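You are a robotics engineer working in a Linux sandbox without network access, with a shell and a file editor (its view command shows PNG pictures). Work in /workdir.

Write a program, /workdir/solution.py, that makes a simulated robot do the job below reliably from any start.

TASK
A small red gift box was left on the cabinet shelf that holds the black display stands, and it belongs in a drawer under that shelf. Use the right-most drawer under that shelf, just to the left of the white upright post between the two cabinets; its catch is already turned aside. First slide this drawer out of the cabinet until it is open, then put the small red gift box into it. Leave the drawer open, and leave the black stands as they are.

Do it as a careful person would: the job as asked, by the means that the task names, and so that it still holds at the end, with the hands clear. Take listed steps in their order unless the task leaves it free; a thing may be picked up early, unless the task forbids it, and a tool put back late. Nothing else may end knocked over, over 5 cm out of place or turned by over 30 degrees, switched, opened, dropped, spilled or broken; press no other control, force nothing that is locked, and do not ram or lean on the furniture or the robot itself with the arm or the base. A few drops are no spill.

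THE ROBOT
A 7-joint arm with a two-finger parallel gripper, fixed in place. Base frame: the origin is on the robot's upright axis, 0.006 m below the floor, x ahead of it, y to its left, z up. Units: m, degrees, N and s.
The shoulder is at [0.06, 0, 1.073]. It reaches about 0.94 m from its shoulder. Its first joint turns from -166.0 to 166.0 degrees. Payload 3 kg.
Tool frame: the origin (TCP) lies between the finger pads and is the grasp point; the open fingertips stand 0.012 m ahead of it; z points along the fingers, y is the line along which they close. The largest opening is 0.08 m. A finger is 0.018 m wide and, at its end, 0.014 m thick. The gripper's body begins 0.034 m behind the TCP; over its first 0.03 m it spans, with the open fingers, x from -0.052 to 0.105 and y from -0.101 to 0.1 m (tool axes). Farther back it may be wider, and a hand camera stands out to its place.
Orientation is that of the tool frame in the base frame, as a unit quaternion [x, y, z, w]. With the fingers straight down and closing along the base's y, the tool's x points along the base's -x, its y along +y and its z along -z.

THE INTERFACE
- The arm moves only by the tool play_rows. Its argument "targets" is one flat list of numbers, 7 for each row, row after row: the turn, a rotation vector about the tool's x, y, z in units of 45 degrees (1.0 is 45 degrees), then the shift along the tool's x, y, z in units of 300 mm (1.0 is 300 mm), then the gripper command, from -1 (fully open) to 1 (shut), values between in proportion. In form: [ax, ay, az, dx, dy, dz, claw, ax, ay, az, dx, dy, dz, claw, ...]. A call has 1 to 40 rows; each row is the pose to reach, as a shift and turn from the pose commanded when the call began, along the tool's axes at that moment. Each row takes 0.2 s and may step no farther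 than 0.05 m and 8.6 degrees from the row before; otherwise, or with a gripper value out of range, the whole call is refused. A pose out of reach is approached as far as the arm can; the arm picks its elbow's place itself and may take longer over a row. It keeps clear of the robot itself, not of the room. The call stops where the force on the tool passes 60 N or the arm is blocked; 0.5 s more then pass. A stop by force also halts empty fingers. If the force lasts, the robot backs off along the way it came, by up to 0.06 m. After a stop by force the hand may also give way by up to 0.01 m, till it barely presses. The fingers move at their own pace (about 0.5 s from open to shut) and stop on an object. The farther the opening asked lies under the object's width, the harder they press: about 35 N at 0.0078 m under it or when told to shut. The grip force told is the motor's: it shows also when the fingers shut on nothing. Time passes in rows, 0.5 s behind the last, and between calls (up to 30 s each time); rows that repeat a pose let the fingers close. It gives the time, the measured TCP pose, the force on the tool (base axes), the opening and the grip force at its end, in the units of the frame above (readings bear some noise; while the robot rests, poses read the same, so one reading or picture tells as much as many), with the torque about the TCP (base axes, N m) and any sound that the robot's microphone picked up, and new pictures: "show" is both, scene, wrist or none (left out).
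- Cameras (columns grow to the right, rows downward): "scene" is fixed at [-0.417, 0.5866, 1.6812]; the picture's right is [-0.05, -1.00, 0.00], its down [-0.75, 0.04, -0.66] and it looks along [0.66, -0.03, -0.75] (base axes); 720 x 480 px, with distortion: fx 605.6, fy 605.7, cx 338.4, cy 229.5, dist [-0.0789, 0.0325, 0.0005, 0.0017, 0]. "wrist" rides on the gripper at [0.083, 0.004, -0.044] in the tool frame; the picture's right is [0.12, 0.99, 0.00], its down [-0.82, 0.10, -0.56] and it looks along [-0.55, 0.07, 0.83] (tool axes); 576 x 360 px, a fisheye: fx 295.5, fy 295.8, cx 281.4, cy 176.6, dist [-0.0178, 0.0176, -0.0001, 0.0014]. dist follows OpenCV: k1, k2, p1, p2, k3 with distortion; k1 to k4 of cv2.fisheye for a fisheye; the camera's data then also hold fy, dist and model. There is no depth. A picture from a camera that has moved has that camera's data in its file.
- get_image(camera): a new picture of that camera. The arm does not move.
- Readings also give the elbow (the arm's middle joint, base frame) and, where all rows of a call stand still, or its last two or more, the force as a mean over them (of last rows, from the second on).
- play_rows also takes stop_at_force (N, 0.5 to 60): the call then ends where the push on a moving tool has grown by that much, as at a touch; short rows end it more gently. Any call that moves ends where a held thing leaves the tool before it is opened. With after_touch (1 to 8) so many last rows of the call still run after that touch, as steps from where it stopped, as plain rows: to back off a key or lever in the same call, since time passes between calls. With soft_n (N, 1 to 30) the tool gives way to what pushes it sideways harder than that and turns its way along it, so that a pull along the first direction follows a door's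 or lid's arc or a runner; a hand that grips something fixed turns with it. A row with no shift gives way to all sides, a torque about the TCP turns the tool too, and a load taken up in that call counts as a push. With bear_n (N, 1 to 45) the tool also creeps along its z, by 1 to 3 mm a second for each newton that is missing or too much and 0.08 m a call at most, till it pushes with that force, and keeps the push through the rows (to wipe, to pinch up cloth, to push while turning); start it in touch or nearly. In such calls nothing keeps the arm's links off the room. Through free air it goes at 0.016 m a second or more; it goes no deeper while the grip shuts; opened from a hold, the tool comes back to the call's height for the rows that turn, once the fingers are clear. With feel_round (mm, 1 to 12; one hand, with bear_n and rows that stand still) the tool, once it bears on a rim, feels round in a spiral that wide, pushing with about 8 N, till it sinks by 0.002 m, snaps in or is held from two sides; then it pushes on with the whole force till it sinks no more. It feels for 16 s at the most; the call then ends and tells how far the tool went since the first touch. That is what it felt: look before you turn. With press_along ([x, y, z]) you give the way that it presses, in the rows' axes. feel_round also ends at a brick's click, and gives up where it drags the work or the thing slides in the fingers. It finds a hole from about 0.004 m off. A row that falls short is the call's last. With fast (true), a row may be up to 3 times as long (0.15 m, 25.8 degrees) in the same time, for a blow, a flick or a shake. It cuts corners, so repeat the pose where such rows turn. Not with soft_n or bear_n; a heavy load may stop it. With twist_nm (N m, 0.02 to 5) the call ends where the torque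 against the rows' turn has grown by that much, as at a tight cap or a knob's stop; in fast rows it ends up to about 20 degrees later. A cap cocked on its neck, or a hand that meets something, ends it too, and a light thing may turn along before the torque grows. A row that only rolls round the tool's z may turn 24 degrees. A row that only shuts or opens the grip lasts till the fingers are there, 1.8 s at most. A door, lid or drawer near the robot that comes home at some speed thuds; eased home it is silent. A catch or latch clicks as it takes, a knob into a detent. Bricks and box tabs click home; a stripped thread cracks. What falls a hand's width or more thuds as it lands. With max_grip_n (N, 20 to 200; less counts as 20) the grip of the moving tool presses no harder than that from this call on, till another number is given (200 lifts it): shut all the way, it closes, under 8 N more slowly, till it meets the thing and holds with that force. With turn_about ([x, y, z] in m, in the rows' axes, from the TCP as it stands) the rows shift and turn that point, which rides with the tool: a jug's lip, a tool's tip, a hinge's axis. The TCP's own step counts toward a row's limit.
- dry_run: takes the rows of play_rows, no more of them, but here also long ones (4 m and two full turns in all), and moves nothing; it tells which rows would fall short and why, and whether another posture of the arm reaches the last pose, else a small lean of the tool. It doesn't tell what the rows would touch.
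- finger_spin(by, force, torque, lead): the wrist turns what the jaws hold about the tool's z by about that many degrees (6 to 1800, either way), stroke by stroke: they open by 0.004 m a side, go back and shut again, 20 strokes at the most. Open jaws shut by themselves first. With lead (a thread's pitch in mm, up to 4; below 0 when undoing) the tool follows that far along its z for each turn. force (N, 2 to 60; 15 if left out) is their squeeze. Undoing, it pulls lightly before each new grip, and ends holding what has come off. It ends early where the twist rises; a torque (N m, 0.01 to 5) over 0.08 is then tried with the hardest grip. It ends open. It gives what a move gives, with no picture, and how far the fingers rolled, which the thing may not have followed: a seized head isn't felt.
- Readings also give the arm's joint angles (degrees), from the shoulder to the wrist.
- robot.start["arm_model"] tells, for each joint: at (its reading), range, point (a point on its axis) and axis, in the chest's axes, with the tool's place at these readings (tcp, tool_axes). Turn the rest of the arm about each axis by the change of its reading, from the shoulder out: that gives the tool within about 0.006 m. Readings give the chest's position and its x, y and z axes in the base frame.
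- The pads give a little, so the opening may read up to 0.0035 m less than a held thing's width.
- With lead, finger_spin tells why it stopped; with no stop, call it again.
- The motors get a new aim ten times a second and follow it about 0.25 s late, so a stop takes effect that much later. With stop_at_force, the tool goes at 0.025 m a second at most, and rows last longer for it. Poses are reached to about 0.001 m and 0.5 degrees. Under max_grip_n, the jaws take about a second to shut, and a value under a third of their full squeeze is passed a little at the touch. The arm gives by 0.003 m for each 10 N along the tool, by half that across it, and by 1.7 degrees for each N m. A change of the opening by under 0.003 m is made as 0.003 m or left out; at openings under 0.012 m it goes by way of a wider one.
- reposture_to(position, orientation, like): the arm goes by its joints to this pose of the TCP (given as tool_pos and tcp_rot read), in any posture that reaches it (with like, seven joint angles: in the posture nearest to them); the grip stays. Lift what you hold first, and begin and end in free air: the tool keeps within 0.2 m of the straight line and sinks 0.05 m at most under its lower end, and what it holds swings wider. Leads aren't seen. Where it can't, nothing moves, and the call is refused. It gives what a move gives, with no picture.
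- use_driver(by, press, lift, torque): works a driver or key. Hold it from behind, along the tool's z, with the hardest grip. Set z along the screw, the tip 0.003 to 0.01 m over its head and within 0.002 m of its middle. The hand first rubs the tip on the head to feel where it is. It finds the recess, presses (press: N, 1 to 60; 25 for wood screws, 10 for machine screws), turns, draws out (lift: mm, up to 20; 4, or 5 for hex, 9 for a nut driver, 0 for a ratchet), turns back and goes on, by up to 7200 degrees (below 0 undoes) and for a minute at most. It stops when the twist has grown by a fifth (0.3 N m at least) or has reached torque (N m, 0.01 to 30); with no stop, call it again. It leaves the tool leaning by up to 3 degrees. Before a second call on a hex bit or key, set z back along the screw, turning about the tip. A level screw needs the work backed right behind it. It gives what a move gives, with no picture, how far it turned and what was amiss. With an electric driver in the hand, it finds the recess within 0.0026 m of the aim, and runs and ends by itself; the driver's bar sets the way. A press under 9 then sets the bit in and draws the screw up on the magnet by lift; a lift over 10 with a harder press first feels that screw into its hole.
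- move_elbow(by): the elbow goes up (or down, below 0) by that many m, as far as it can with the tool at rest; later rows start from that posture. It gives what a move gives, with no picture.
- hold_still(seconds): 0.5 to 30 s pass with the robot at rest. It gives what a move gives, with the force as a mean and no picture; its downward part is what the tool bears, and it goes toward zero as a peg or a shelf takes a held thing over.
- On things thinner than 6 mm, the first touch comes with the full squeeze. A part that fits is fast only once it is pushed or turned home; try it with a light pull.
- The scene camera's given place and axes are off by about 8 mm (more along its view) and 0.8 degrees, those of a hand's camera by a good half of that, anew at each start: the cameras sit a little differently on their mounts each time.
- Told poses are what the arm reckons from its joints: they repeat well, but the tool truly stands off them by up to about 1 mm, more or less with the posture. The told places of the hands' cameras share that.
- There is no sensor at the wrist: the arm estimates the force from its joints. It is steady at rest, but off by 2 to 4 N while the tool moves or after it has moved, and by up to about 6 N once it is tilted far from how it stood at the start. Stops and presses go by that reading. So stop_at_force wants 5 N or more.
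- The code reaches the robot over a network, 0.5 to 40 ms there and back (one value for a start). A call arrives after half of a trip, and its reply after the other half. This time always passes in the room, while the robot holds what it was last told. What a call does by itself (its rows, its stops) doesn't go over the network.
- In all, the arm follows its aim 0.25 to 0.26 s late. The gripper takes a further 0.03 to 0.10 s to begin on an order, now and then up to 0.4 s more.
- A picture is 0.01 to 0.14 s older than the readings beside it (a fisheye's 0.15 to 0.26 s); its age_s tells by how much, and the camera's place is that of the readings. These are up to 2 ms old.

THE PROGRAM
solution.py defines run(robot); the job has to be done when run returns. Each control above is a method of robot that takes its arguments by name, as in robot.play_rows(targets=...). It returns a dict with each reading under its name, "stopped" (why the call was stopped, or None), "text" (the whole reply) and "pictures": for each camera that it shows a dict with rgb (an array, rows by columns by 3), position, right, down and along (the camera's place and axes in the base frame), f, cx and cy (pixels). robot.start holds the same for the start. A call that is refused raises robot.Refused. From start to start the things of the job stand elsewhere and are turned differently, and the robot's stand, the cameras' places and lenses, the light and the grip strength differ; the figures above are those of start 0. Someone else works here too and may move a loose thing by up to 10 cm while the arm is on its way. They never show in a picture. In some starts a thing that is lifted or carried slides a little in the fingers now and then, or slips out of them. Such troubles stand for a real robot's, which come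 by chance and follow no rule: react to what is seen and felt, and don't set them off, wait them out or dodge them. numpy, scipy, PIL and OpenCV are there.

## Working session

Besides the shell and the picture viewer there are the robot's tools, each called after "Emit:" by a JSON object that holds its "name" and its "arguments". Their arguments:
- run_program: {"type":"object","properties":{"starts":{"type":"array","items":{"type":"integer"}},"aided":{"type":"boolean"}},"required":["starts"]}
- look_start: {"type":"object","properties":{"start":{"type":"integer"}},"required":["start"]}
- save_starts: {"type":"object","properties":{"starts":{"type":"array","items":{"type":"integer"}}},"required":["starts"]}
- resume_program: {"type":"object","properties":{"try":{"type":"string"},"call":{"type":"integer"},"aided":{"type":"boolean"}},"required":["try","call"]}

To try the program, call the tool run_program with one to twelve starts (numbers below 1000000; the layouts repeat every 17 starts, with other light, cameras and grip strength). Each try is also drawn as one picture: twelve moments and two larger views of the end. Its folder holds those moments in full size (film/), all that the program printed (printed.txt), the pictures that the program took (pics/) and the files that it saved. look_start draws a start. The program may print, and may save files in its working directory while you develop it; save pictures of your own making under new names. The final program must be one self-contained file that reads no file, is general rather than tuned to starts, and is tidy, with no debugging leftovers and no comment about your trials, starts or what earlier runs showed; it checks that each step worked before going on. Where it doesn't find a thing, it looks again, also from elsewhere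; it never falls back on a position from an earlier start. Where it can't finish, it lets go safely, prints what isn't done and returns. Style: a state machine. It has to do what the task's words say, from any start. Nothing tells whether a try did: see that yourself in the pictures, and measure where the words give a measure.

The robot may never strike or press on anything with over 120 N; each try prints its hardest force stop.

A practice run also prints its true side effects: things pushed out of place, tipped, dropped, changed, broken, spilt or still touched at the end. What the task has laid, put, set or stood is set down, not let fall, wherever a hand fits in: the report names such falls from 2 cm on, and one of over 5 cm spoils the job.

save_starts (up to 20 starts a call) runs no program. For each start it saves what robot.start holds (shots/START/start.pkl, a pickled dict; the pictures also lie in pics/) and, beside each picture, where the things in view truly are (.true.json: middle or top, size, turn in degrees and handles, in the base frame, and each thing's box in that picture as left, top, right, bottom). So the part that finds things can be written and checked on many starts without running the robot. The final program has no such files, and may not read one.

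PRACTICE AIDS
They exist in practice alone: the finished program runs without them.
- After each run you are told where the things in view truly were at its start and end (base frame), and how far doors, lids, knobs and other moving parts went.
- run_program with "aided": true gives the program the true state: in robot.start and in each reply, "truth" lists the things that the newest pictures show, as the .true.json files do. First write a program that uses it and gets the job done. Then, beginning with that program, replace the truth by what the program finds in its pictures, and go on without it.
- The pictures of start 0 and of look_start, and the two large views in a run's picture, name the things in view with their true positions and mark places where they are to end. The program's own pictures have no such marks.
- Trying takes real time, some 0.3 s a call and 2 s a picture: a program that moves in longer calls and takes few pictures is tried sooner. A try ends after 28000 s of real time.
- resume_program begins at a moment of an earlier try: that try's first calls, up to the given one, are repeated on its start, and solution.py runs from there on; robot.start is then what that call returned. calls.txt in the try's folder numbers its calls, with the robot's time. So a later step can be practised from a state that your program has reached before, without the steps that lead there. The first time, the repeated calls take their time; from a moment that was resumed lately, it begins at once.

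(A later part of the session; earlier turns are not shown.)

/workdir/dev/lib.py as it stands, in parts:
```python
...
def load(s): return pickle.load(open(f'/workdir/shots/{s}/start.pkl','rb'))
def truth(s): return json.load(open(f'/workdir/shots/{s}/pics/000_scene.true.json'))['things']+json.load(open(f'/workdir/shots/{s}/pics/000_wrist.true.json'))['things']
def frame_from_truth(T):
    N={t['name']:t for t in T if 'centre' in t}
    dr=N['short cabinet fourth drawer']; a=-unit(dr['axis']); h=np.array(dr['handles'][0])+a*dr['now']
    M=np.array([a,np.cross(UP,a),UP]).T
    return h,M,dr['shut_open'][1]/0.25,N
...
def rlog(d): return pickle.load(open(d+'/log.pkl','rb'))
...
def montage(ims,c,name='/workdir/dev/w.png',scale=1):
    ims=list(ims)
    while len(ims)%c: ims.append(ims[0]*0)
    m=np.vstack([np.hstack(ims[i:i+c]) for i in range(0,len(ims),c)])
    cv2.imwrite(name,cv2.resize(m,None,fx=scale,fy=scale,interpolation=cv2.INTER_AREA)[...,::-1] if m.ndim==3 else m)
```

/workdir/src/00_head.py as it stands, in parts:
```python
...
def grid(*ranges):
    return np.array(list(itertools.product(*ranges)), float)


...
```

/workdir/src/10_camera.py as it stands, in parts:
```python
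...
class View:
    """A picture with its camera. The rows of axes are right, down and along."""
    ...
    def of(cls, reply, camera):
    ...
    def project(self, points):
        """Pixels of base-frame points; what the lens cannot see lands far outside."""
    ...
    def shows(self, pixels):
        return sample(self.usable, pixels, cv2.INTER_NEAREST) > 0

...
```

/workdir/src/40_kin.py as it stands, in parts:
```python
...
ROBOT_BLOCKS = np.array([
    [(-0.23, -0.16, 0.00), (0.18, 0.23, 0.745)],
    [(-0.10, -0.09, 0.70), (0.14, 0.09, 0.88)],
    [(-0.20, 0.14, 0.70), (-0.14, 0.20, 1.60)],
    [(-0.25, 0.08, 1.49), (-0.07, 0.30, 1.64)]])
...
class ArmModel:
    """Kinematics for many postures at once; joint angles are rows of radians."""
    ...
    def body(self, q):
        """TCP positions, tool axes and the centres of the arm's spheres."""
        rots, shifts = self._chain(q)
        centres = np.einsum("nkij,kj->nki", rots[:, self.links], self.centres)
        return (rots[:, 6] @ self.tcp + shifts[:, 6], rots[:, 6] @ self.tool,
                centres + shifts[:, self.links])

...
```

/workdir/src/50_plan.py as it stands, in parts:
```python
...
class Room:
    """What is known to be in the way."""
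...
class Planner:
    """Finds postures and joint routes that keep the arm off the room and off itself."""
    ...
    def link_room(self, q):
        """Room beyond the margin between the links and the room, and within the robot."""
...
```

Emit:
{"name": "run_program", "arguments": {"starts": [103,107,109,114,116,100]}}

```text
start 103: the program ran to its end; ended at 142 s after 83 calls; force stops 0; side effects: none; picture: runs/012_start103/film.png
truly, at the start (base frame, m): short cabinet fourth drawer middle [0.6, 0.473, 0.945], slid to 0.0 (shut 0.0, open 0.27); gift box middle [0.381, 0.552, 1.144], turned 9.0 degrees; short cabinet third drawer catch middle [0.278, 0.605, 1.021], turned to -0.0 degrees (shut 0.0, open 90.0)
truly, at the end (base frame, m): short cabinet fourth drawer middle [0.405, 0.286, 0.945], slid to 0.2698 (shut 0.0, open 0.27); gift box middle [0.464, 0.235, 0.961], turned 39.0 degrees; short cabinet fourth drawer top [0.425, 0.304, 0.907], turned -46.0 degrees; short cabinet fourth drawer catch middle [0.529, 0.343, 1.066], turned to 90.0 degrees (shut 0.0, open 90.0); leather purse middle [0.415, 0.375, 0.952], turned -44.0 degrees; display stand middle [0.537, 0.502, 1.134], turned -45.0 degrees; leather purse middle [0.333, 0.296, 0.916], turned -46.0 degrees; leather purse middle [0.411, 0.373, 0.934], turned -45.0 degrees; copper tumbler middle [0.645, 0.4, 1.133], turned 94.0 degrees; leather purse middle [0.414, 0.373, 0.916], turned -45.0 degrees; plate easel middle [0.611, 0.488, 1.487], turned -56.0 degrees; short cabinet third drawer catch middle [0.278, 0.605, 1.021], turned to -0.0 degrees (shut 0.0, open 90.0); display stand middle [0.404, 0.65, 1.134], turned -47.0 degrees; brass wall plate middle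 [0.607, 0.485, 1.539], turned -56.0 degrees
truly, parts that move: short cabinet fourth drawer slides from 0 (shut) to 270 (open) mm: 0 at the start, 0 to 269.9 on the way, 269.8 at the end; short cabinet third drawer catch turns from 0 (shut) to 90 (open) degrees: -0 at the start, -0 to -0 on the way, -0 at the end; short cabinet fourth drawer catch turns from 0 (shut) to 90 (open) degrees: 90 at the start, 90 to 90 on the way, 90 at the end; short cabinet third drawer slides from 0 (shut) to 270 (open) mm: 0 at the start, 0 to 0 on the way, 0 at the end; long cabinet first drawer catch turns from 0 (shut) to 90 (open) degrees: -0 at the start, -0 to -0 on the way, -0 at the end; long cabinet first drawer slides from 0 (shut) to 270 (open) mm: 0 at the start, 0 to 0 on the way, 0 at the end
Done: the drawer is 100% open and the box is in it.

start 107: the program ran to its end; ended at 195 s after 114 calls; force stops 0; side effects: none; picture: runs/012_start107/film.png
truly, at the start (base frame, m): short cabinet fourth drawer middle [0.336, 0.699, 0.925], slid to 0.0 (shut 0.0, open 0.259); gift box middle [0.196, 0.676, 1.117], turned -83.0 degrees
truly, at the end (base frame, m): short cabinet fourth drawer middle [0.169, 0.501, 0.925], slid to 0.2594 (shut 0.0, open 0.259); gift box middle [0.227, 0.49, 0.941], turned -74.0 degrees; short cabinet fourth drawer top [0.185, 0.521, 0.889], turned -40.0 degrees; short cabinet fourth drawer catch middle [0.282, 0.568, 1.042], turned to 90.0 degrees (shut 0.0, open 90.0); leather purse middle [0.169, 0.587, 0.932], turned -38.0 degrees; leather purse middle [0.098, 0.504, 0.898], turned -40.0 degrees; display stand middle [0.262, 0.734, 1.106], turned -41.0 degrees; leather purse middle [0.165, 0.585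, 0.915], turned -39.0 degrees; hand bell middle [0.388, 0.636, 1.123], turned -173.0 degrees; leather purse middle [0.168, 0.585, 0.898], turned -39.0 degrees; plate easel middle [0.346, 0.715, 1.446], turned -50.0 degrees; short cabinet third drawer catch middle [0.015, 0.793, 0.999], turned to -0.0 degrees (shut 0.0, open 90.0); display stand middle [0.122, 0.856, 1.106], turned -38.0 degrees; brass wall plate middle [0.342, 0.712, 1.496], turned -50.0 degrees; bag of wadding middle [0.506, 0.49, 1.097]; display stand middle [0.325, 0.804, 1.106], turned -40.0 degrees
truly, parts that move: short cabinet fourth drawer slides from 0 (shut) to 259 (open) mm: 0 at the start, 0 to 259.5 on the way, 259.4 at the end; short cabinet fourth drawer catch turns from 0 (shut) to 90 (open) degrees: 90 at the start, 90 to 90 on the way, 90 at the end; short cabinet third drawer catch turns from 0 (shut) to 90 (open) degrees: -0 at the start, -0 to -0 on the way, -0 at the end; short cabinet third drawer slides from 0 (shut) to 259 (open) mm: 0 at the start, 0 to 0 on the way, 0 at the end; long cabinet first drawer catch turns from 0 (shut) to 90 (open) degrees: -0 at the start, -0 to -0 on the way, -0 at the end; long cabinet first drawer slides from 0 (shut) to 259 (open) mm: 0 at the start, 0 to 0 on the way, 0 at the end
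CARRY: a move was stopped: stopped in row 4: the held thing left the tool; the commanded pose is now the measured one
Done: the drawer is 100% open and the box is in it.

start 109: the program ran to its end; ended at 108 s after 65 calls; force stops 0; side effects: none; picture: runs/012_start109/film.png
truly, at the start (base frame, m): short cabinet fourth drawer middle [0.232, 0.777, 0.903], slid to 0.0 (shut 0.0, open 0.258); gift box middle [0.113, 0.691, 1.093], turned 64.0 degrees
truly, at the end (base frame, m): short cabinet fourth drawer middle [0.212, 0.521, 0.903], slid to 0.2568 (shut 0.0, open 0.258); gift box middle [0.274, 0.532, 0.919], turned 32.0 degrees; short cabinet fourth drawer top [0.214, 0.546, 0.868], turned -5.0 degrees; short cabinet fourth drawer catch middle [0.264, 0.639, 1.019], turned to 90.0 degrees (shut 0.0, open 90.0); leather purse middle [0.162, 0.59, 0.91], turned -2.0 degrees; leather purse middle [0.153, 0.482, 0.876], turned -4.0 degrees; display stand middle [0.177, 0.76, 1.084], turned -5.0 degrees; leather purse middle [0.16, 0.587, 0.893], turned -3.0 degrees; leather purse middle [0.163, 0.588, 0.876], turned -3.0 degrees; plate easel middle [0.231, 0.795, 1.421], turned -15.0 degrees; display stand middle [-0.012, 0.776, 1.084], turned 0.0 degrees; short cabinet third drawer catch middle [-0.082, 0.667, 0.976], turned to -0.0 degrees (shut 0.0, open 90.0); brass wall plate middle [0.229, 0.79, 1.471], turned -15.0 degrees; display stand middle [0.184, 0.86, 1.084], turned -1.0 degrees; bag of wadding middle [0.491, 0.706, 1.074]
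truly, parts that move: short cabinet fourth drawer slides from 0 (shut) to 258 (open) mm: 0 at the start, 0 to 257.8 on the way, 256.8 at the end; short cabinet fourth drawer catch turns from 0 (shut) to 90 (open) degrees: 90 at the start, 90 to 90 on the way, 90 at the end; short cabinet third drawer catch turns from 0 (shut) to 90 (open) degrees: -0 at the start, -0 to -0 on the way, -0 at the end; short cabinet third drawer slides from 0 (shut) to 258 (open) mm: 0 at the start, 0 to 0 on the way, 0 at the end; long cabinet first drawer catch turns from 0 (shut) to 90 (open) degrees: -0 at the start, -0 to -0 on the way, -0 at the end; long cabinet first drawer slides from 0 (shut) to 258 (open) mm: 0 at the start, 0 to 0 on the way, 0 at the end
Done: the drawer is 100% open and the box is in it.

start 114: the program ran to its end; ended at 109 s after 66 calls; force stops 0; side effects: none; picture: runs/012_start114/film.png
truly, at the start (base frame, m): short cabinet fourth drawer middle [0.586, 0.545, 0.841], slid to 0.0 (shut 0.0, open 0.237); gift box middle [0.429, 0.604, 1.014], turned -46.0 degrees; plate easel middle [0.596, 0.558, 1.318], turned -57.0 degrees
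truly, at the end (base frame, m): short cabinet fourth drawer middle [0.414, 0.385, 0.841], slid to 0.2351 (shut 0.0, open 0.237); gift box middle [0.457, 0.361, 0.856], turned -98.0 degrees; short cabinet fourth drawer top [0.432, 0.401, 0.808], turned -47.0 degrees; short cabinet fourth drawer catch middle [0.522, 0.432, 0.948], turned to 90.0 degrees (shut 0.0, open 90.0); leather purse middle [0.424, 0.463, 0.848], turned -45.0 degrees; leather purse middle [0.35, 0.395, 0.816], turned -47.0 degrees; leather purse middle [0.42, 0.462, 0.832], turned -45.0 degrees; leather purse middle [0.423, 0.461, 0.816], turned -46.0 degrees; display stand middle [0.582, 0.555, 1.005], turned -48.0 degrees; plate easel middle [0.596, 0.558, 1.318], turned -57.0 degrees; display stand middle [0.464, 0.686, 1.005], turned -48.0 degrees; short cabinet third drawer catch middle [0.305, 0.665, 0.909], turned to -0.0 degrees (shut 0.0, open 90.0); bag of wadding middle [0.718, 0.337, 0.999]; brass wall plate middle [0.592, 0.556, 1.364], turned -57.0 degrees; display stand middle [0.646, 0.615, 1.005], turned -50.0 degrees; display stand middle [0.529, 0.744, 1.005], turned -51.0 degrees
truly, parts that move: short cabinet fourth drawer slides from 0 (shut) to 237 (open) mm: 0 at the start, 0 to 237.4 on the way, 235.1 at the end; short cabinet fourth drawer catch turns from 0 (shut) to 90 (open) degrees: 90 at the start, 90 to 90 on the way, 90 at the end; short cabinet third drawer catch turns from 0 (shut) to 90 (open) degrees: -0 at the start, -0 to -0 on the way, -0 at the end; short cabinet third drawer slides from 0 (shut) to 237 (open) mm: 0 at the start, 0 to 0 on the way, 0 at the end; long cabinet first drawer catch turns from 0 (shut) to 90 (open) degrees: -0 at the start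, -0 to -0 on the way, -0 at the end; long cabinet first drawer slides from 0 (shut) to 237 (open) mm: 0 at the start, 0 to 0 on the way, 0 at the end
Done: the drawer is 99% open and the box is in it.

start 116: the program ran to its end; ended at 104 s after 64 calls; force stops 0; side effects: none; picture: runs/012_start116/film.png
truly, at the start (base frame, m): short cabinet fourth drawer middle [0.774, 0.23, 0.829], slid to 0.0 (shut 0.0, open 0.236); gift box middle [0.713, 0.385, 1.001], turned -82.0 degrees; short cabinet fourth drawer catch middle [0.648, 0.197, 0.935], turned to 90.0 degrees (shut 0.0, open 90.0)
truly, at the end (base frame, m): short cabinet fourth drawer middle [0.538, 0.242, 0.829], slid to 0.2356 (shut 0.0, open 0.236); gift box middle [0.572, 0.195, 0.843], turned -132.0 degrees; short cabinet fourth drawer top [0.562, 0.24, 0.796], turned -93.0 degrees; short cabinet fourth drawer catch middle [0.648, 0.197, 0.935], turned to 90.0 degrees (shut 0.0, open 90.0); leather purse middle [0.601, 0.289, 0.835], turned -91.0 degrees; leather purse middle [0.501, 0.294, 0.804], turned -93.0 degrees; leather purse middle [0.598, 0.291, 0.819], turned -91.0 degrees; leather purse middle [0.599, 0.288, 0.804], turned -92.0 degrees; display stand middle [0.783, 0.235, 0.995], turned -89.0 degrees; plate easel middle [0.79, 0.232, 1.303], turned -103.0 degrees; short cabinet third drawer catch middle [0.665, 0.514, 0.896], turned to -0.0 degrees (shut 0.0, open 90.0); display stand middle [0.798, 0.414, 0.995], turned -94.0 degrees; bag of wadding middle [0.716, -0.009, 0.985]; display stand middle [0.878, 0.23, 0.995], turned -93.0 degrees; display stand middle [0.883, 0.406, 0.995], turned -93.0 degrees
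truly, parts that move: short cabinet fourth drawer slides from 0 (shut) to 236 (open) mm: 0 at the start, 0 to 236.1 on the way, 235.6 at the end; short cabinet fourth drawer catch turns from 0 (shut) to 90 (open) degrees: 90 at the start, 90 to 90 on the way, 90 at the end; short cabinet third drawer catch turns from 0 (shut) to 90 (open) degrees: -0 at the start, -0 to -0 on the way, -0 at the end; short cabinet third drawer slides from 0 (shut) to 236 (open) mm: 0 at the start, 0 to 0 on the way, 0 at the end; long cabinet first drawer catch turns from 0 (shut) to 90 (open) degrees: -0 at the start, -0 to -0 on the way, -0 at the end; long cabinet first drawer slides from 0 (shut) to 236 (open) mm: 0 at the start, 0 to 0 on the way, 0 at the end
Done: the drawer is 100% open and the box is in it.

start 100: the program ran to its end; ended at 117 s after 66 calls; force stops 0; side effects: none; picture: runs/012_start100/film.png
truly, at the start (base frame, m): short cabinet fourth drawer middle [0.477, 0.641, 0.921], slid to 0.0 (shut 0.0, open 0.261); gift box middle [0.365, 0.642, 1.111], turned 26.0 degrees
truly, at the end (base frame, m): short cabinet fourth drawer middle [0.281, 0.47, 0.921], slid to 0.2601 (shut 0.0, open 0.261); gift box middle [0.336, 0.436, 0.937], turned -14.0 degrees; short cabinet fourth drawer top [0.3, 0.487, 0.885], turned -49.0 degrees; short cabinet fourth drawer catch middle [0.403, 0.519, 1.038], turned to 90.0 degrees (shut 0.0, open 90.0); leather purse middle [0.294, 0.556, 0.928], turned -47.0 degrees; leather purse middle [0.211, 0.484, 0.893], turned -49.0 degrees; leather purse middle [0.291, 0.555, 0.911], turned -47.0 degrees; display stand middle [0.478, 0.608, 1.101], turned -50.0 degrees; leather purse middle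 [0.293, 0.554, 0.893], turned -48.0 degrees; display stand middle [0.353, 0.756, 1.101], turned -50.0 degrees; plate easel middle [0.489, 0.655, 1.446], turned -59.0 degrees; short cabinet third drawer catch middle [0.172, 0.784, 0.995], turned to -0.0 degrees (shut 0.0, open 90.0); brass wall plate middle [0.484, 0.652, 1.496], turned -59.0 degrees; bag of wadding middle [0.614, 0.407, 1.094]; display stand middle [0.552, 0.675, 1.101], turned -47.0 degrees
truly, parts that move: short cabinet fourth drawer slides from 0 (shut) to 261 (open) mm: 0 at the start, 0 to 261.1 on the way, 260.1 at the end; short cabinet fourth drawer catch turns from 0 (shut) to 90 (open) degrees: 90 at the start, 90 to 90 on the way, 90 at the end; short cabinet third drawer catch turns from 0 (shut) to 90 (open) degrees: -0 at the start, -0 to -0 on the way, -0 at the end; short cabinet third drawer slides from 0 (shut) to 261 (open) mm: 0 at the start, 0 to 0 on the way, 0 at the end; long cabinet first drawer catch turns from 0 (shut) to 90 (open) degrees: -0 at the start, -0 to -0 on the way, -0 at the end; long cabinet first drawer slides from 0 (shut) to 261 (open) mm: 0 at the start, 0 to 0 on the way, 0 at the end; short cabinet second glass door slides from 0 (shut) to 522 (open) mm: 446 at the start, 446 to 446 on the way, 446 at the end
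Done: the drawer is 99% open and the box is in it.
```

View /workdir/runs/012_start107/film.png

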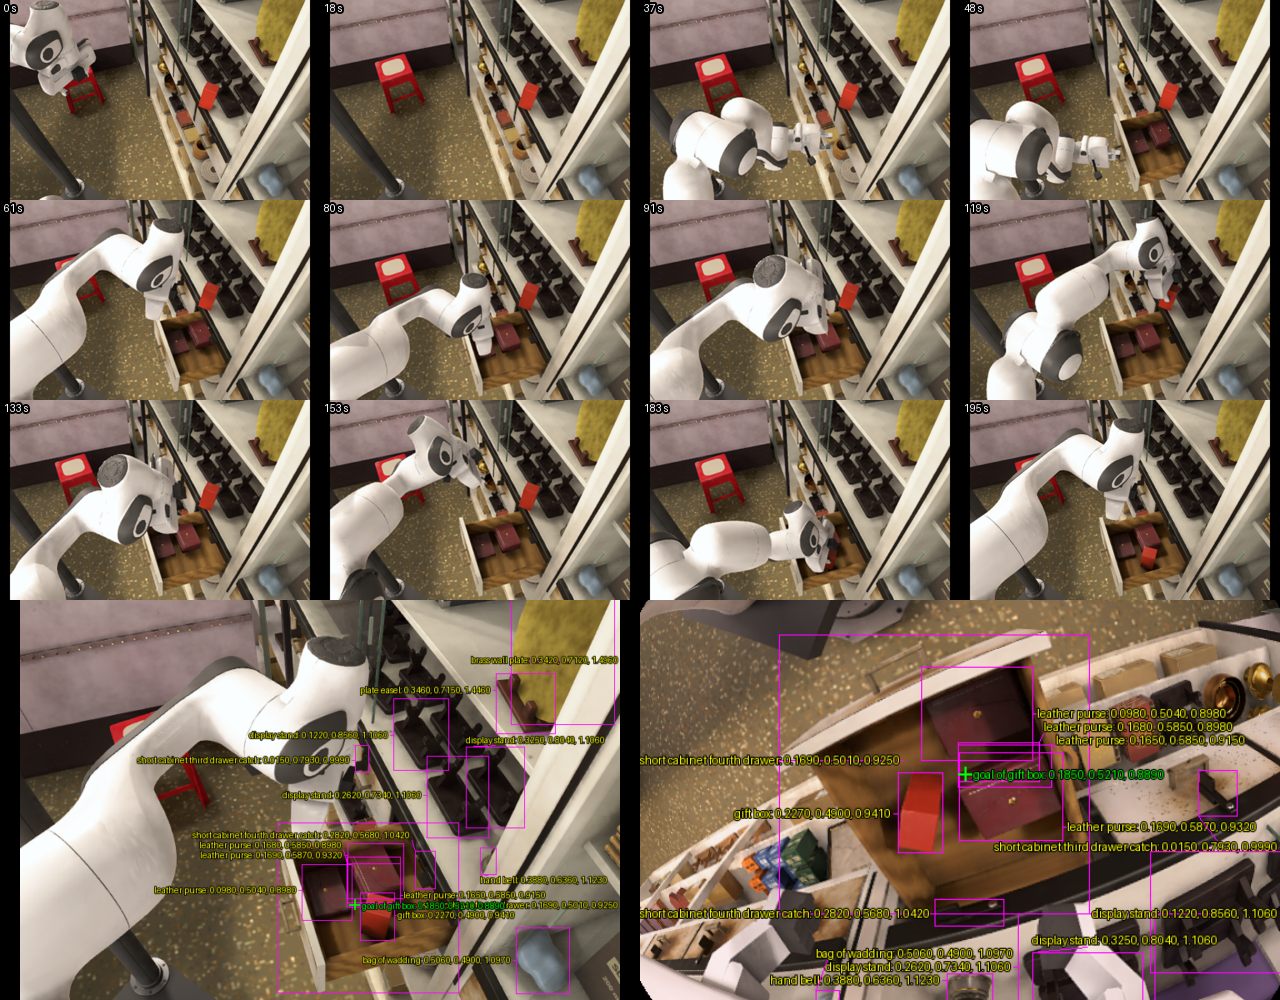

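```bash
cd /workdir && cut -c1-190 runs/012_start107/trace.txt | grep -v "play 1 {'show'" 
```

```text
# FIND_CABINET cpu 0.4
# cab [0.2492 0.5838 0.9386] 49.76 1.0467 0.0 [0. 0. 0. 0. 0. 0.]
# MEASURE_CABINET cpu 3.3
1 11.8 repo 0.1  [-0.2981, 0.2626, 1.1301] [64, -43, 64, 121, 30, 90, 103] [2.5, 0.6, 1.2] 0.0801 0.1  
REFUSED reposture_to it found no way there; nothing moved
2 13.8 repo 9.4  [-0.4718, 0.1224, 1.3104] [77, -58, 62, 102, 26, 75, 99] [1.7, -3.2, -1.3] 0.0801 0.1  
3 15.4 repo 48.1  [-0.5675, -0.2299, 1.3513] [92, -58, 80, 83, -6, 61, 107] [1.8, -4.2, -2.2] 0.0801 0.1  
4 18.4 repo 2.4  [-0.2418, 0.1657, 1.6329] [85, -59, 29, 100, 5, 59, 71] [2.3, -2.8, -0.5] 0.0801 0.0  
5 20.6 repo 1.2  [0.2973, 0.2378, 1.5474] [81, -57, -22, 117, 13, 55, 36] [1.5, -2.7, 0.3] 0.0801 0.1  
6 22.9 repo 3.4  [0.0783, 0.4518, 1.259] [86, -28, 5, 124, -10, 69, 45] [0.5, -1.9, 0.4] 0.0801 0.0  
8 26.4 repo 1.8  [0.0795, 0.5792, 1.1249] [76, -1, 19, 117, -34, 59, 92] [1.3, -1.6, 0.6] 0.0801 0.0  
10 29.3 repo 4.0  [0.1423, 0.5308, 1.1117] [75, -13, 8, 134, -14, 39, 40] [2.0, -0.2, 0.6] 0.0801 0.0  
11 31.2 repo 1.5  [0.2216, 0.4659, 1.1108] [81, -24, -10, 151, 6, 19, -12] [1.8, -2.1, -0.3] 0.0801 0.1  
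# cab [0.2415 0.5853 0.9416] 49.71 1.0401 0.0 [ 0.0045  0.0002 -0.0097 -0.0021  0.004   0.0021]
# PULL_HANDLE cpu 11.4
13 34.5 repo 4.5  [0.1993, 0.4471, 0.9515] [84, -2, -1, 143, -54, 49, 28] [1.4, -0.8, 1.9] 0.0801 0.1  
14 36.6 repo 3.5  [0.1885, 0.5562, 0.9413] [92, 21, 2, 134, -114, 80, 67] [5.4, -3.5, 0.6] 0.0801 0.0  
16 38.7 play 3  [0.1895, 0.556, 0.9411] [92, 21, 2, 134, -114, 80, 67] [5.5, -3.7, 0.9] 0.0399 0.1  
17 39.7 play 2  [0.2199, 0.5733, 0.9434] [90, 23, 1, 131, -117, 78, 67] [4.3, -2.6, 0.1] 0.0399 0.2  
18 41.6 play 7 {'stop_at_force': 10} [0.2415, 0.5851, 0.9427] [88, 24, 0, 129, -119, 76, 67] [3.9, -3.3, 0.4] 0.0399 0.1  
19 42.9 play 3 {'max_grip_n': 200, 'soft_n': 12} [0.2414, 0.5852, 0.9428] [88, 24, 0, 129, -119, 76, 66] [4.1, -3.4, 1.1] 0.0164 22.1  
20 43.6 play 1  [0.2414, 0.5852, 0.9428] [88, 24, 0, 129, -119, 76, 66] [4.2, -3.2, 1.4] 0.0164 22.3  
21 48.2 play 20 {'soft_n': 12} [0.1141, 0.4348, 0.9428] [98, 11, 12, 152, -100, 89, 73] [5.2, 2.3, 4.0] 0.0164 21.7  
22 49.9 play 3  [0.1141, 0.4348, 0.9428] [98, 11, 12, 152, -100, 89, 73] [5.0, -2.0, 2.3] 0.0385 0.2  
23 51.0 play 3  [0.096, 0.4127, 0.9431] [100, 9, 15, 155, -96, 91, 73] [3.8, -3.0, 1.0] 0.0385 0.2  
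24 52.4 play 3  [0.0961, 0.4127, 0.9431] [100, 9, 15, 155, -96, 91, 73] [3.6, -3.2, 1.1] 0.0798 0.1  
# cab [0.2414 0.5856 0.9426] 49.76 1.039 0.1896 [ 0.0047  0.0011 -0.0097 -0.0019  0.0043  0.0016]
# CHECK_DRAWER cpu 11.8
25 54.5 repo 2.7  [0.1909, 0.2881, 0.9144] [101, 14, 6, 160, -78, 97, 72] [3.9, -1.3, 0.1] 0.0798 0.1  
26 55.8 repo 4.6  [0.1551, 0.3258, 1.0206] [99, -4, 8, 149, -58, 99, 53] [3.5, -1.2, -0.6] 0.0798 0.0  
27 57.8 repo 4.9  [0.1937, 0.4323, 1.2255] [93, -14, -18, 109, -3, 93, 1] [-1.2, -1.1, -0.6] 0.0798 0.0  
29 60.8 repo 5.2  [0.0982, 0.4656, 1.2381] [93, -15, -9, 110, 4, 88, 60] [1.9, -0.7, -0.9] 0.0798 0.1  
# cab [0.2413 0.5857 0.9426] 49.75 1.0394 0.19 [ 0.0048  0.0011 -0.0097 -0.0019  0.0043  0.0016]
# DRAW_BY_FRONT cpu 13.2
31 63.2 repo 2.9  [0.1584, 0.4872, 1.0869] [90, -9, -11, 127, -2, 63, 30] [-0.1, -1.0, 0.1] 0.0798 0.1  
32 64.7 play 3  [0.1584, 0.4872, 1.0871] [90, -9, -11, 127, -2, 63, 30] [-0.3, -1.2, 0.3] 0.0203 0.0  
33 68.2 play 15 {'stop_at_force': 10} [0.1577, 0.4873, 1.0165] [89, -5, -10, 133, -1, 52, 30] [1.0, -0.5, 0.7] 0.0203 0.1  
34 69.6 play 4  [0.1479, 0.4757, 1.0168] [89, -7, -10, 135, -2, 52, 31] [1.3, 0.3, 0.4] 0.0203 0.0  
35 71.3 play 6  [0.1148, 0.4361, 1.0168] [90, -15, -7, 143, -2, 51, 35] [3.3, 2.9, -0.4] 0.0203 0.0  
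36 73.7 play 10 {'stop_at_force': 10} [0.1071, 0.4271, 1.0162] [92, -16, -8, 145, -3, 51, 36] [2.1, 1.1, -0.7] 0.0203 0.0 stopped in row 9: the force on the tool changed by as much as was as
37 74.4 play 1  [0.1082, 0.4292, 1.0163] [92, -16, -9, 145, -3, 51, 36] [1.1, -0.5, -0.1] 0.0203 0.1  
38 75.2 play 1  [0.1142, 0.4363, 1.0166] [92, -15, -9, 143, -3, 51, 35] [0.1, -1.3, 0.3] 0.0203 0.2  
39 76.5 play 3  [0.1142, 0.4363, 1.0166] [92, -15, -9, 143, -3, 51, 35] [0.0, -1.3, 0.1] 0.0423 0.0  
40 78.2 play 6  [0.1143, 0.4359, 1.0872] [91, -20, -7, 137, -3, 62, 35] [-0.8, -2.2, -0.2] 0.0423 0.1  
41 79.5 play 3  [0.1144, 0.4359, 1.0871] [91, -20, -7, 137, -3, 62, 35] [-0.4, -2.3, -0.3] 0.0801 0.0  
# CHECK_DRAWER cpu 13.3
42 81.3 repo 1.6  [0.1359, 0.4493, 1.1279] [93, -18, -6, 129, -17, 71, -4] [1.7, -1.5, -2.5] 0.0801 0.0  
43 82.9 repo 4.1  [0.1642, 0.4647, 1.1833] [94, -16, -5, 122, -32, 78, -43] [1.5, -0.8, -0.5] 0.0801 0.1  
45 85.9 repo 4.8  [0.12, 0.4642, 1.2069] [91, -16, -2, 117, -14, 81, 13] [2.2, -1.2, 0.5] 0.0801 0.0  
46 88.0 repo 4.2  [0.0683, 0.4641, 1.2439] [93, -17, -4, 111, 1, 86, 70] [1.4, -0.8, 0.0] 0.0801 0.0  
# cab [0.241  0.5861 0.9424] 49.76 1.0394 0.249 [ 0.0054  0.0009 -0.0094 -0.002   0.0041  0.0013]
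# FIND_BOX cpu 13.9
48 90.7 repo 3.9  [0.1851, 0.4787, 1.2867] [91, -32, -13, 131, -12, 43, 52] [2.3, -1.9, 1.3] 0.0801 0.0  
49 91.5 play 1  [0.1849, 0.4786, 1.2853] [91, -32, -12, 131, -12, 44, 53] [1.6, -2.1, 0.6] 0.0801 0.1  
51 93.3 play 3  [0.1523, 0.5053, 1.2859] [91, -28, -9, 129, -12, 42, 56] [1.8, -3.0, 0.7] 0.0801 0.0  
53 95.2 play 3  [0.122, 0.5319, 1.2862] [91, -24, -5, 125, -13, 43, 60] [2.4, -3.7, 0.9] 0.0801 0.0  
55 97.0 play 3  [0.0897, 0.5598, 1.2866] [91, -19, -2, 121, -13, 42, 64] [2.6, -2.7, -0.2] 0.0801 0.0  
57 98.9 play 3  [0.0575, 0.5855, 1.2866] [91, -14, 2, 116, -15, 44, 68] [3.1, -4.0, -0.7] 0.0801 0.0  
59 100.8 play 3  [0.0266, 0.6127, 1.2861] [91, -9, 4, 111, -16, 44, 72] [3.0, -2.0, -0.2] 0.0801 0.1  
# box [0.1966 0.6758 1.1155] [0.0383 0.0884 0.1665] [0.0423 0.0525 0.105 ] 11130
# GRIP_BOX cpu 19.1
61 113.2 repo 3.9  [0.1624, 0.6794, 1.2254] [96, 26, -10, 64, -22, 90, 80] [0.3, 0.4, 1.5] 0.0801 0.1  
63 116.3 play 9 {'stop_at_force': 10} [0.1807, 0.6787, 1.1893] [94, 24, -10, 71, -23, 84, 81] [1.1, -0.3, 2.6] 0.0801 0.1  
65 119.2 play 8 {'stop_at_force': 10} [0.1996, 0.6783, 1.1538] [93, 24, -10, 77, -24, 78, 82] [0.5, -1.1, 3.0] 0.0801 0.1  
67 122.0 play 3 {'max_grip_n': 25} [0.1994, 0.6783, 1.154] [93, 24, -10, 77, -24, 78, 82] [0.4, -1.0, 2.8] 0.0413 21.5  
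# CARRY cpu 23.9
68 123.4 play 4  [0.1986, 0.6784, 1.192] [93, 24, -10, 71, -23, 83, 80] [2.2, -1.2, 1.0] 0.0 16.8 stopped in row 4: the held thing left the tool; the commanded pose is now the measured one 
69 124.8 play 3  [0.1986, 0.6785, 1.1919] [93, 24, -10, 71, -23, 83, 80] [2.2, -1.2, 0.8] 0.022 0.1  
70 126.7 play 7  [0.1627, 0.679, 1.2629] [95, 29, -9, 53, -23, 97, 78] [1.5, -1.0, -0.7] 0.022 0.0  
71 128.0 play 3  [0.1627, 0.679, 1.263] [95, 29, -9, 53, -23, 97, 78] [1.2, -1.0, -0.6] 0.0798 0.0  
# FIND_BOX cpu 23.9
72 129.0 repo 0.4  [0.097, 0.6967, 1.2363] [100, 32, -7, 54, -27, 96, 78] [0.7, -0.6, 1.2] 0.0798 0.2  
73 130.8 repo 9.4  [0.153, 0.5929, 1.3292] [95, -4, -6, 93, -28, 72, 72] [2.2, -1.0, 1.4] 0.0798 0.1  
74 132.7 repo 4.6  [0.1657, 0.4634, 1.2913] [105, -38, -21, 133, -26, 47, 65] [1.6, -1.8, 0.8] 0.0798 0.1  
75 133.4 play 1  [0.1656, 0.4636, 1.2923] [105, -38, -21, 133, -26, 47, 65] [1.3, -2.1, 0.1] 0.0798 0.1  
77 135.3 play 3  [0.1336, 0.49, 1.2911] [105, -33, -18, 130, -25, 46, 68] [2.5, -3.8, 2.0] 0.0798 0.2  
79 137.1 play 3  [0.1022, 0.5174, 1.2922] [107, -28, -16, 126, -26, 46, 72] [1.6, -2.8, 0.1] 0.0798 0.1  
81 139.0 play 3  [0.0702, 0.5436, 1.2917] [107, -22, -14, 122, -24, 46, 74] [2.2, -3.6, 1.3] 0.0798 0.0  
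83 140.8 play 3  [0.0395, 0.5712, 1.2922] [108, -17, -11, 118, -24, 46, 77] [1.8, -3.2, 0.3] 0.0798 0.0  
85 142.7 play 3  [0.0067, 0.5974, 1.292] [108, -12, -9, 112, -24, 47, 80] [2.0, -2.5, 0.9] 0.0798 0.0  
# box [0.198  0.6755 1.1156] [0.0389 0.0871 0.1667] [0.0425 0.0527 0.1045] 9287
# GRIP_BOX cpu 28.8
87 153.2 repo 5.6  [0.0236, 0.5861, 1.2364] [111, -9, -10, 114, -39, 56, 72] [1.0, -1.1, 2.5] 0.0798 0.1  
88 155.2 repo 0.6  [0.1624, 0.6786, 1.2249] [100, 25, -15, 66, -21, 88, 80] [1.0, -1.1, -0.1] 0.0798 0.2  
90 158.3 play 9 {'stop_at_force': 10} [0.1819, 0.6775, 1.1898] [98, 24, -15, 73, -22, 82, 81] [0.7, -0.6, 1.6] 0.0798 0.0  
92 161.2 play 8 {'stop_at_force': 10} [0.1999, 0.678, 1.154] [97, 24, -15, 78, -22, 77, 82] [1.6, -1.9, 1.1] 0.0798 0.1  
94 163.3 play 3 {'max_grip_n': 25} [0.1995, 0.6782, 1.1542] [97, 24, -15, 78, -22, 77, 82] [1.4, -2.0, 0.9] 0.0409 21.5  
# CARRY cpu 32.9
95 164.6 play 4  [0.2001, 0.6773, 1.191] [96, 24, -14, 72, -22, 82, 80] [1.3, -0.7, -1.9] 0.0409 22.1  
97 166.6 play 2  [0.2133, 0.6662, 1.191] [96, 22, -15, 76, -22, 80, 79] [2.5, 0.1, -0.7] 0.0409 22.2  
99 169.7 play 8  [0.1572, 0.5992, 1.1909] [100, 7, -12, 95, -26, 79, 87] [1.6, 0.5, -0.7] 0.0409 22.4  
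101 173.2 play 11  [0.2276, 0.4897, 1.1905] [95, -17, -14, 124, -35, 63, 79] [2.8, 0.0, -0.9] 0.0409 22.3  
103 177.7 play 16  [0.2281, 0.4896, 1.0092] [91, -5, -15, 138, -45, 40, 94] [1.5, -0.5, 0.2] 0.0409 22.2  
# SET_DOWN cpu 33.6
105 182.6 play 23 {'stop_at_force': 6} [0.2276, 0.4897, 0.9785] [90, -2, -15, 139, -48, 36, 98] [1.2, -2.9, 2.7] 0.0409 22.3 stopped in row 18: the force on the tool changed by as much as wa
106 183.9 play 3  [0.2276, 0.4898, 0.9785] [90, -2, -15, 139, -48, 36, 98] [1.6, -2.8, 1.6] 0.063 0.1  
107 186.3 play 9  [0.2278, 0.4891, 1.0787] [90, -11, -12, 135, -40, 49, 87] [1.6, 0.4, 1.1] 0.063 0.1  
108 187.6 play 3  [0.2271, 0.4897, 1.0785] [90, -11, -12, 134, -40, 49, 87] [2.2, 0.1, 1.6] 0.0801 0.0  
# CHECK_RESULT cpu 33.6
109 189.4 repo 1.8  [0.2449, 0.4821, 1.1434] [80, -6, -5, 116, -19, 75, 45] [1.5, -0.1, 0.0] 0.0801 0.1  
110 191.1 repo 5.4  [0.1983, 0.4719, 1.2141] [80, -1, -7, 97, 1, 101, 3] [1.8, -0.7, -1.6] 0.0801 0.1  
112 194.2 repo 4.9  [0.0978, 0.4661, 1.2383] [97, -15, -12, 110, 3, 88, 61] [1.6, 0.6, 0.4] 0.0801 0.0  
# cpu 35.482517039
```

```bash
cd /workdir/dev && export OMP_NUM_THREADS=1 OPENBLAS_NUM_THREADS=1 && cat > t_start.py <<'EOF'
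from lib import *
def show(name,d,T=None):
    m=ArmModel(d); pl=Planner(m,Room()); q=np.radians(d['joint angles'])
    s=''
    if T:
        h,M,sc,N=frame_from_truth(T); s='cab %s yaw %.0f'%(h.round(2),np.degrees(np.arctan2(M[1,0],M[0,0])))
    print(name,np.array(d['joint angles']).round().astype(int),np.array(d['tool_pos']).round(2),'cam',np.array(d['pictures']['scene']['position']).round(2),'room %.3f'%pl.link_room(q[None])[0],s)
for s in list(range(17))+[22,39,56,73]:
    try: show(s,load(s),truth(s))
    except KeyError: show(s,load(s))
show(107,rlog('/workdir/runs/012_start107')[0][2])
EOF
python3 t_start.py
```

```text
0 [ 65 -34  -7 134  -4  81  60] [0.27 0.31 1.19] cam [-0.42  0.59  1.68] room 0.070 cab [0.15 0.65 0.84] yaw 42
1 [ 35 -25   4 104   2 101  39] [0.36 0.25 1.34] cam [-0.18  0.77  1.72] room 0.045 cab [0.49 0.37 0.96] yaw 44
2 [ -98  -28   -4  119   -2   88 -102] [-0.03 -0.39  1.26] cam [0.48 0.16 1.61] room 0.049 cab [ 0.4  -0.53  0.86] yaw -46
3 [ 64 -19   0 125   0  74  64] [0.26 0.41 1.17] cam [-0.29  0.42  1.66] room 0.059 cab [0.27 0.7  0.84] yaw 45
4 [ 71 -28  14 134   7  73  81] [0.08 0.41 1.15] cam [0.65 0.15 1.69] room 0.032 cab [0.48 0.6  0.84] yaw 88
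5 [ 24 -18   4  99   1  99  28] [0.44 0.21 1.34] cam [-0.49  0.23  1.6 ] room 0.049 cab [0.24 0.59 0.94] yaw 49
6 [ -97   -8   -4   89   -1   99 -102] [-0.04 -0.48  1.33] cam [0.55 0.15 1.75] room 0.070 cab [ 0.42 -0.52  0.94] yaw -39
7 [ 77 -15   2  95   1 100  79] [0.14 0.44 1.34] cam [-0.73  0.18  1.84] room 0.033 cab [0.22 0.63 0.92] yaw 85
8 [ 45 -38  -3 141  -2  77  44] [0.32 0.23 1.16] cam [-0.41  0.43  1.45] room 0.070 cab [0.38 0.62 0.84] yaw 45
9 [ 87  -9  26 107   4  81 112] [-0.16  0.47  1.21] cam [ 0.58 -0.01  1.54] room -0.035 cab [0.25 0.58 0.86] yaw 94
10 [83 -3  3 93  0 89 86] [0.1  0.54 1.26] cam [ 0.63 -0.02  1.49] room 0.032 cab [0.32 0.69 0.86] yaw 46
11 [ 65 -12   3  90   1 103  68] [0.23 0.43 1.36] cam [-0.72  0.31  1.92] room 0.050 cab [0.25 0.62 0.94] yaw 52
12 [ 69 -12   2 106   0  86  70] [0.23 0.47 1.25] cam [ 0.63 -0.25  1.52] room 0.051 cab [0.49 0.45 0.86] yaw 43
13 [ 90 -11  22 109   4  81 111] [-0.15  0.46  1.21] cam [ 0.66 -0.14  1.73] room -0.033 cab [0.13 0.73 0.85] yaw 50
14 [ 43 -10   0 106   0  84  43] [0.43 0.34 1.23] cam [ 0.36 -0.31  1.61] room 0.065 cab [0.64 0.24 0.84] yaw -3
15 [ 49 -14   2  90   0 104  51] [0.34 0.35 1.37] cam [-1.51  0.88  2.19] room 0.053 cab [0.36 0.54 0.94] yaw 41
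16 [-69 -28  -2 124  -1  83 -70] [ 0.19 -0.38  1.22] cam [ 0.38 -0.89  1.7 ] room 0.035 cab [ 0.76 -0.39  0.84] yaw 6
22 [ 51 -14   3  93   1 101  55] [0.32 0.37 1.35] cam [-0.46  0.25  1.66] room 0.051 cab [0.24 0.59 0.94] yaw 49
39 [69 -7 19 93  2 94 88] [0.06 0.51 1.3 ] cam [-0.38  0.63  1.81] room -0.000 cab [0.24 0.59 0.94] yaw 49
56 [ 71 -14  10 104   2  90  81] [0.12 0.47 1.27] cam [-0.39  0.73  1.77] room 0.022 cab [0.24 0.59 0.94] yaw 49
73 [ 57 -16  25  91   7 104  82] [0.07 0.45 1.36] cam [-0.56  0.53  1.61] room -0.025 cab [0.24 0.59 0.94] yaw 49
107 [ 60 -34  45 113  23  92 100] [-0.17  0.37  1.25] cam [0.39 0.06 1.84] room -0.046 
```

```bash
cd /workdir/dev && export OMP_NUM_THREADS=1 OPENBLAS_NUM_THREADS=1 && cat > t_mast.py <<'EOF'
from lib import *
def draw(d):
    v=View.of(d,'scene'); im=v.rgb.copy()
    for lo,hi in ROBOT_BLOCKS:
        C=grid(*zip(lo,hi))
        for a,b in itertools.combinations(C,2):
            if (a!=b).sum()==1:
                p=v.project(np.linspace(a,b,60)); 
                for u in p:
                    if abs(u).max()<2000: cv2.circle(im,tuple(u.astype(int)),1,(0,255,0),-1)
    m=ArmModel(d); _,_,c=m.body(np.radians(d['joint angles'])[None])
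    for p,r in zip(c[0],m.radii):
        u=v.project(p)
        if abs(u).max()<2000: cv2.circle(im,tuple(u.astype(int)),int(r*v.focal[0]/np.linalg.norm(p-v.position)),(255,0,0),1)
    return im
sel=[]
for s in range(77):
    d=load(s); v=View.of(d,'scene')
    if v.shows(v.project(np.array([[-.16,.19,1.58]])))[0]: sel.append(s)
print(sel)
montage([draw(rlog('/workdir/runs/012_start107')[0][2])]+[draw(load(s)) for s in sel[:5]],3,scale=0.7)
EOF
python3 t_mast.py
```

```text
[7, 11, 15, 17, 22, 28, 35, 40, 49, 66]
```

View /workdir/dev/w.png

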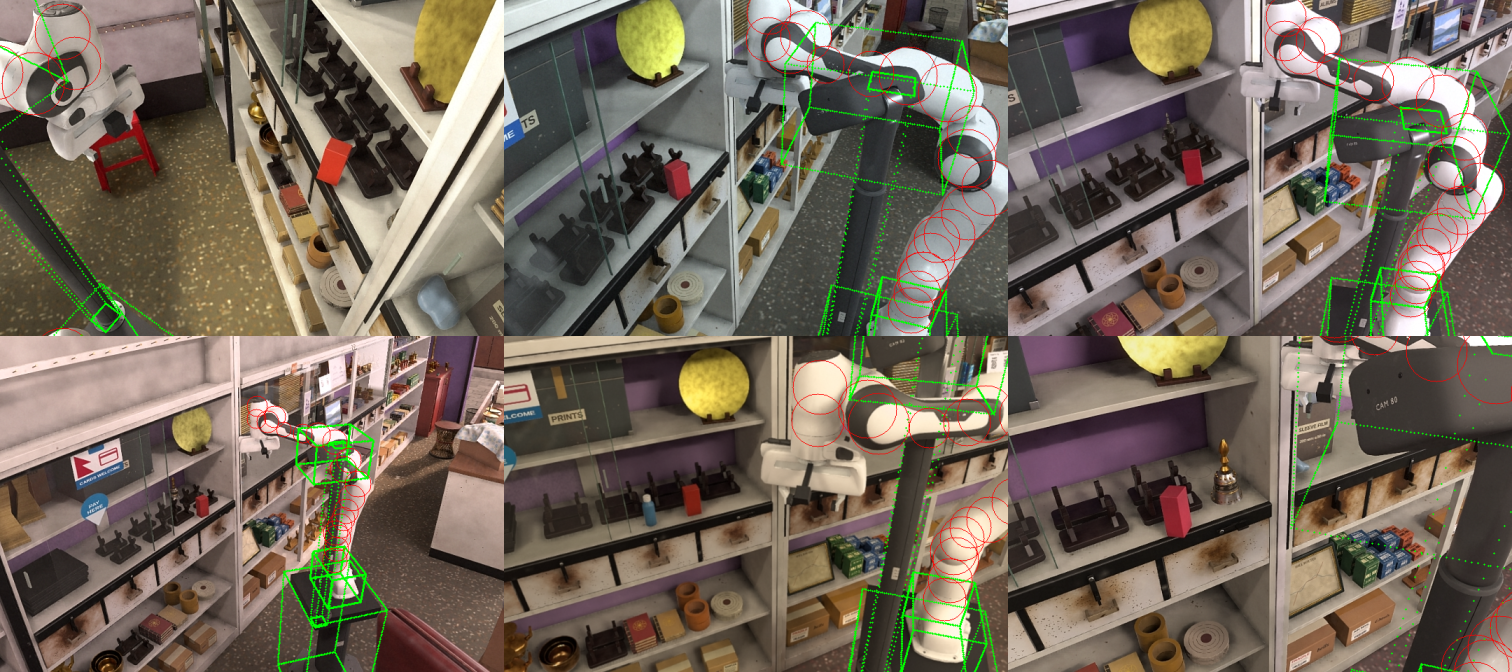

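```bash
cd /workdir/dev && export OMP_NUM_THREADS=1 OPENBLAS_NUM_THREADS=1 && cat > t_mast2.py <<'EOF'
from lib import *
B=np.array([[(-0.21,0.135,1.535),(-0.12,0.275,1.615)]])
def draw(d):
    v=View.of(d,'scene'); im=cv2.copyMakeBorder(v.rgb.copy(),300,300,300,300,cv2.BORDER_CONSTANT)
    for lo,hi in B:
        C=grid(*zip(lo,hi))
        for a,b in itertools.combinations(C,2):
            if (a!=b).sum()==1:
                for u in v.project(np.linspace(a,b,60))+300:
                    if abs(u).max()<2000: cv2.circle(im,tuple(u.astype(int)),0,(0,255,0),-1)
    c=B[0].mean(0); u=(v.project(c)+300).astype(int); r=min(290,int(0.16*v.focal[0]/np.linalg.norm(c-v.position)))
    return cv2.resize(im[u[1]-r:u[1]+r,u[0]-r:u[0]+r],(300,300))
sel=[7, 11, 15, 17, 22, 28, 35, 40, 49, 66]
for s in sel: print(s,load(s)['pictures']['scene']['position'])
montage([draw(load(s)) for s in sel],5)
EOF
python3 t_mast2.py
```

```text
7 [-0.73   0.176  1.842]
11 [-0.72   0.313  1.925]
15 [-1.51   0.878  2.185]
17 [-0.918  0.241  1.675]
22 [-0.46   0.251  1.657]
28 [-0.569  0.616  2.095]
35 [-0.577  0.404  1.907]
40 [0.527 0.986 1.94 ]
49 [-0.744  0.817  1.72 ]
66 [-0.612  0.984  1.901]
```

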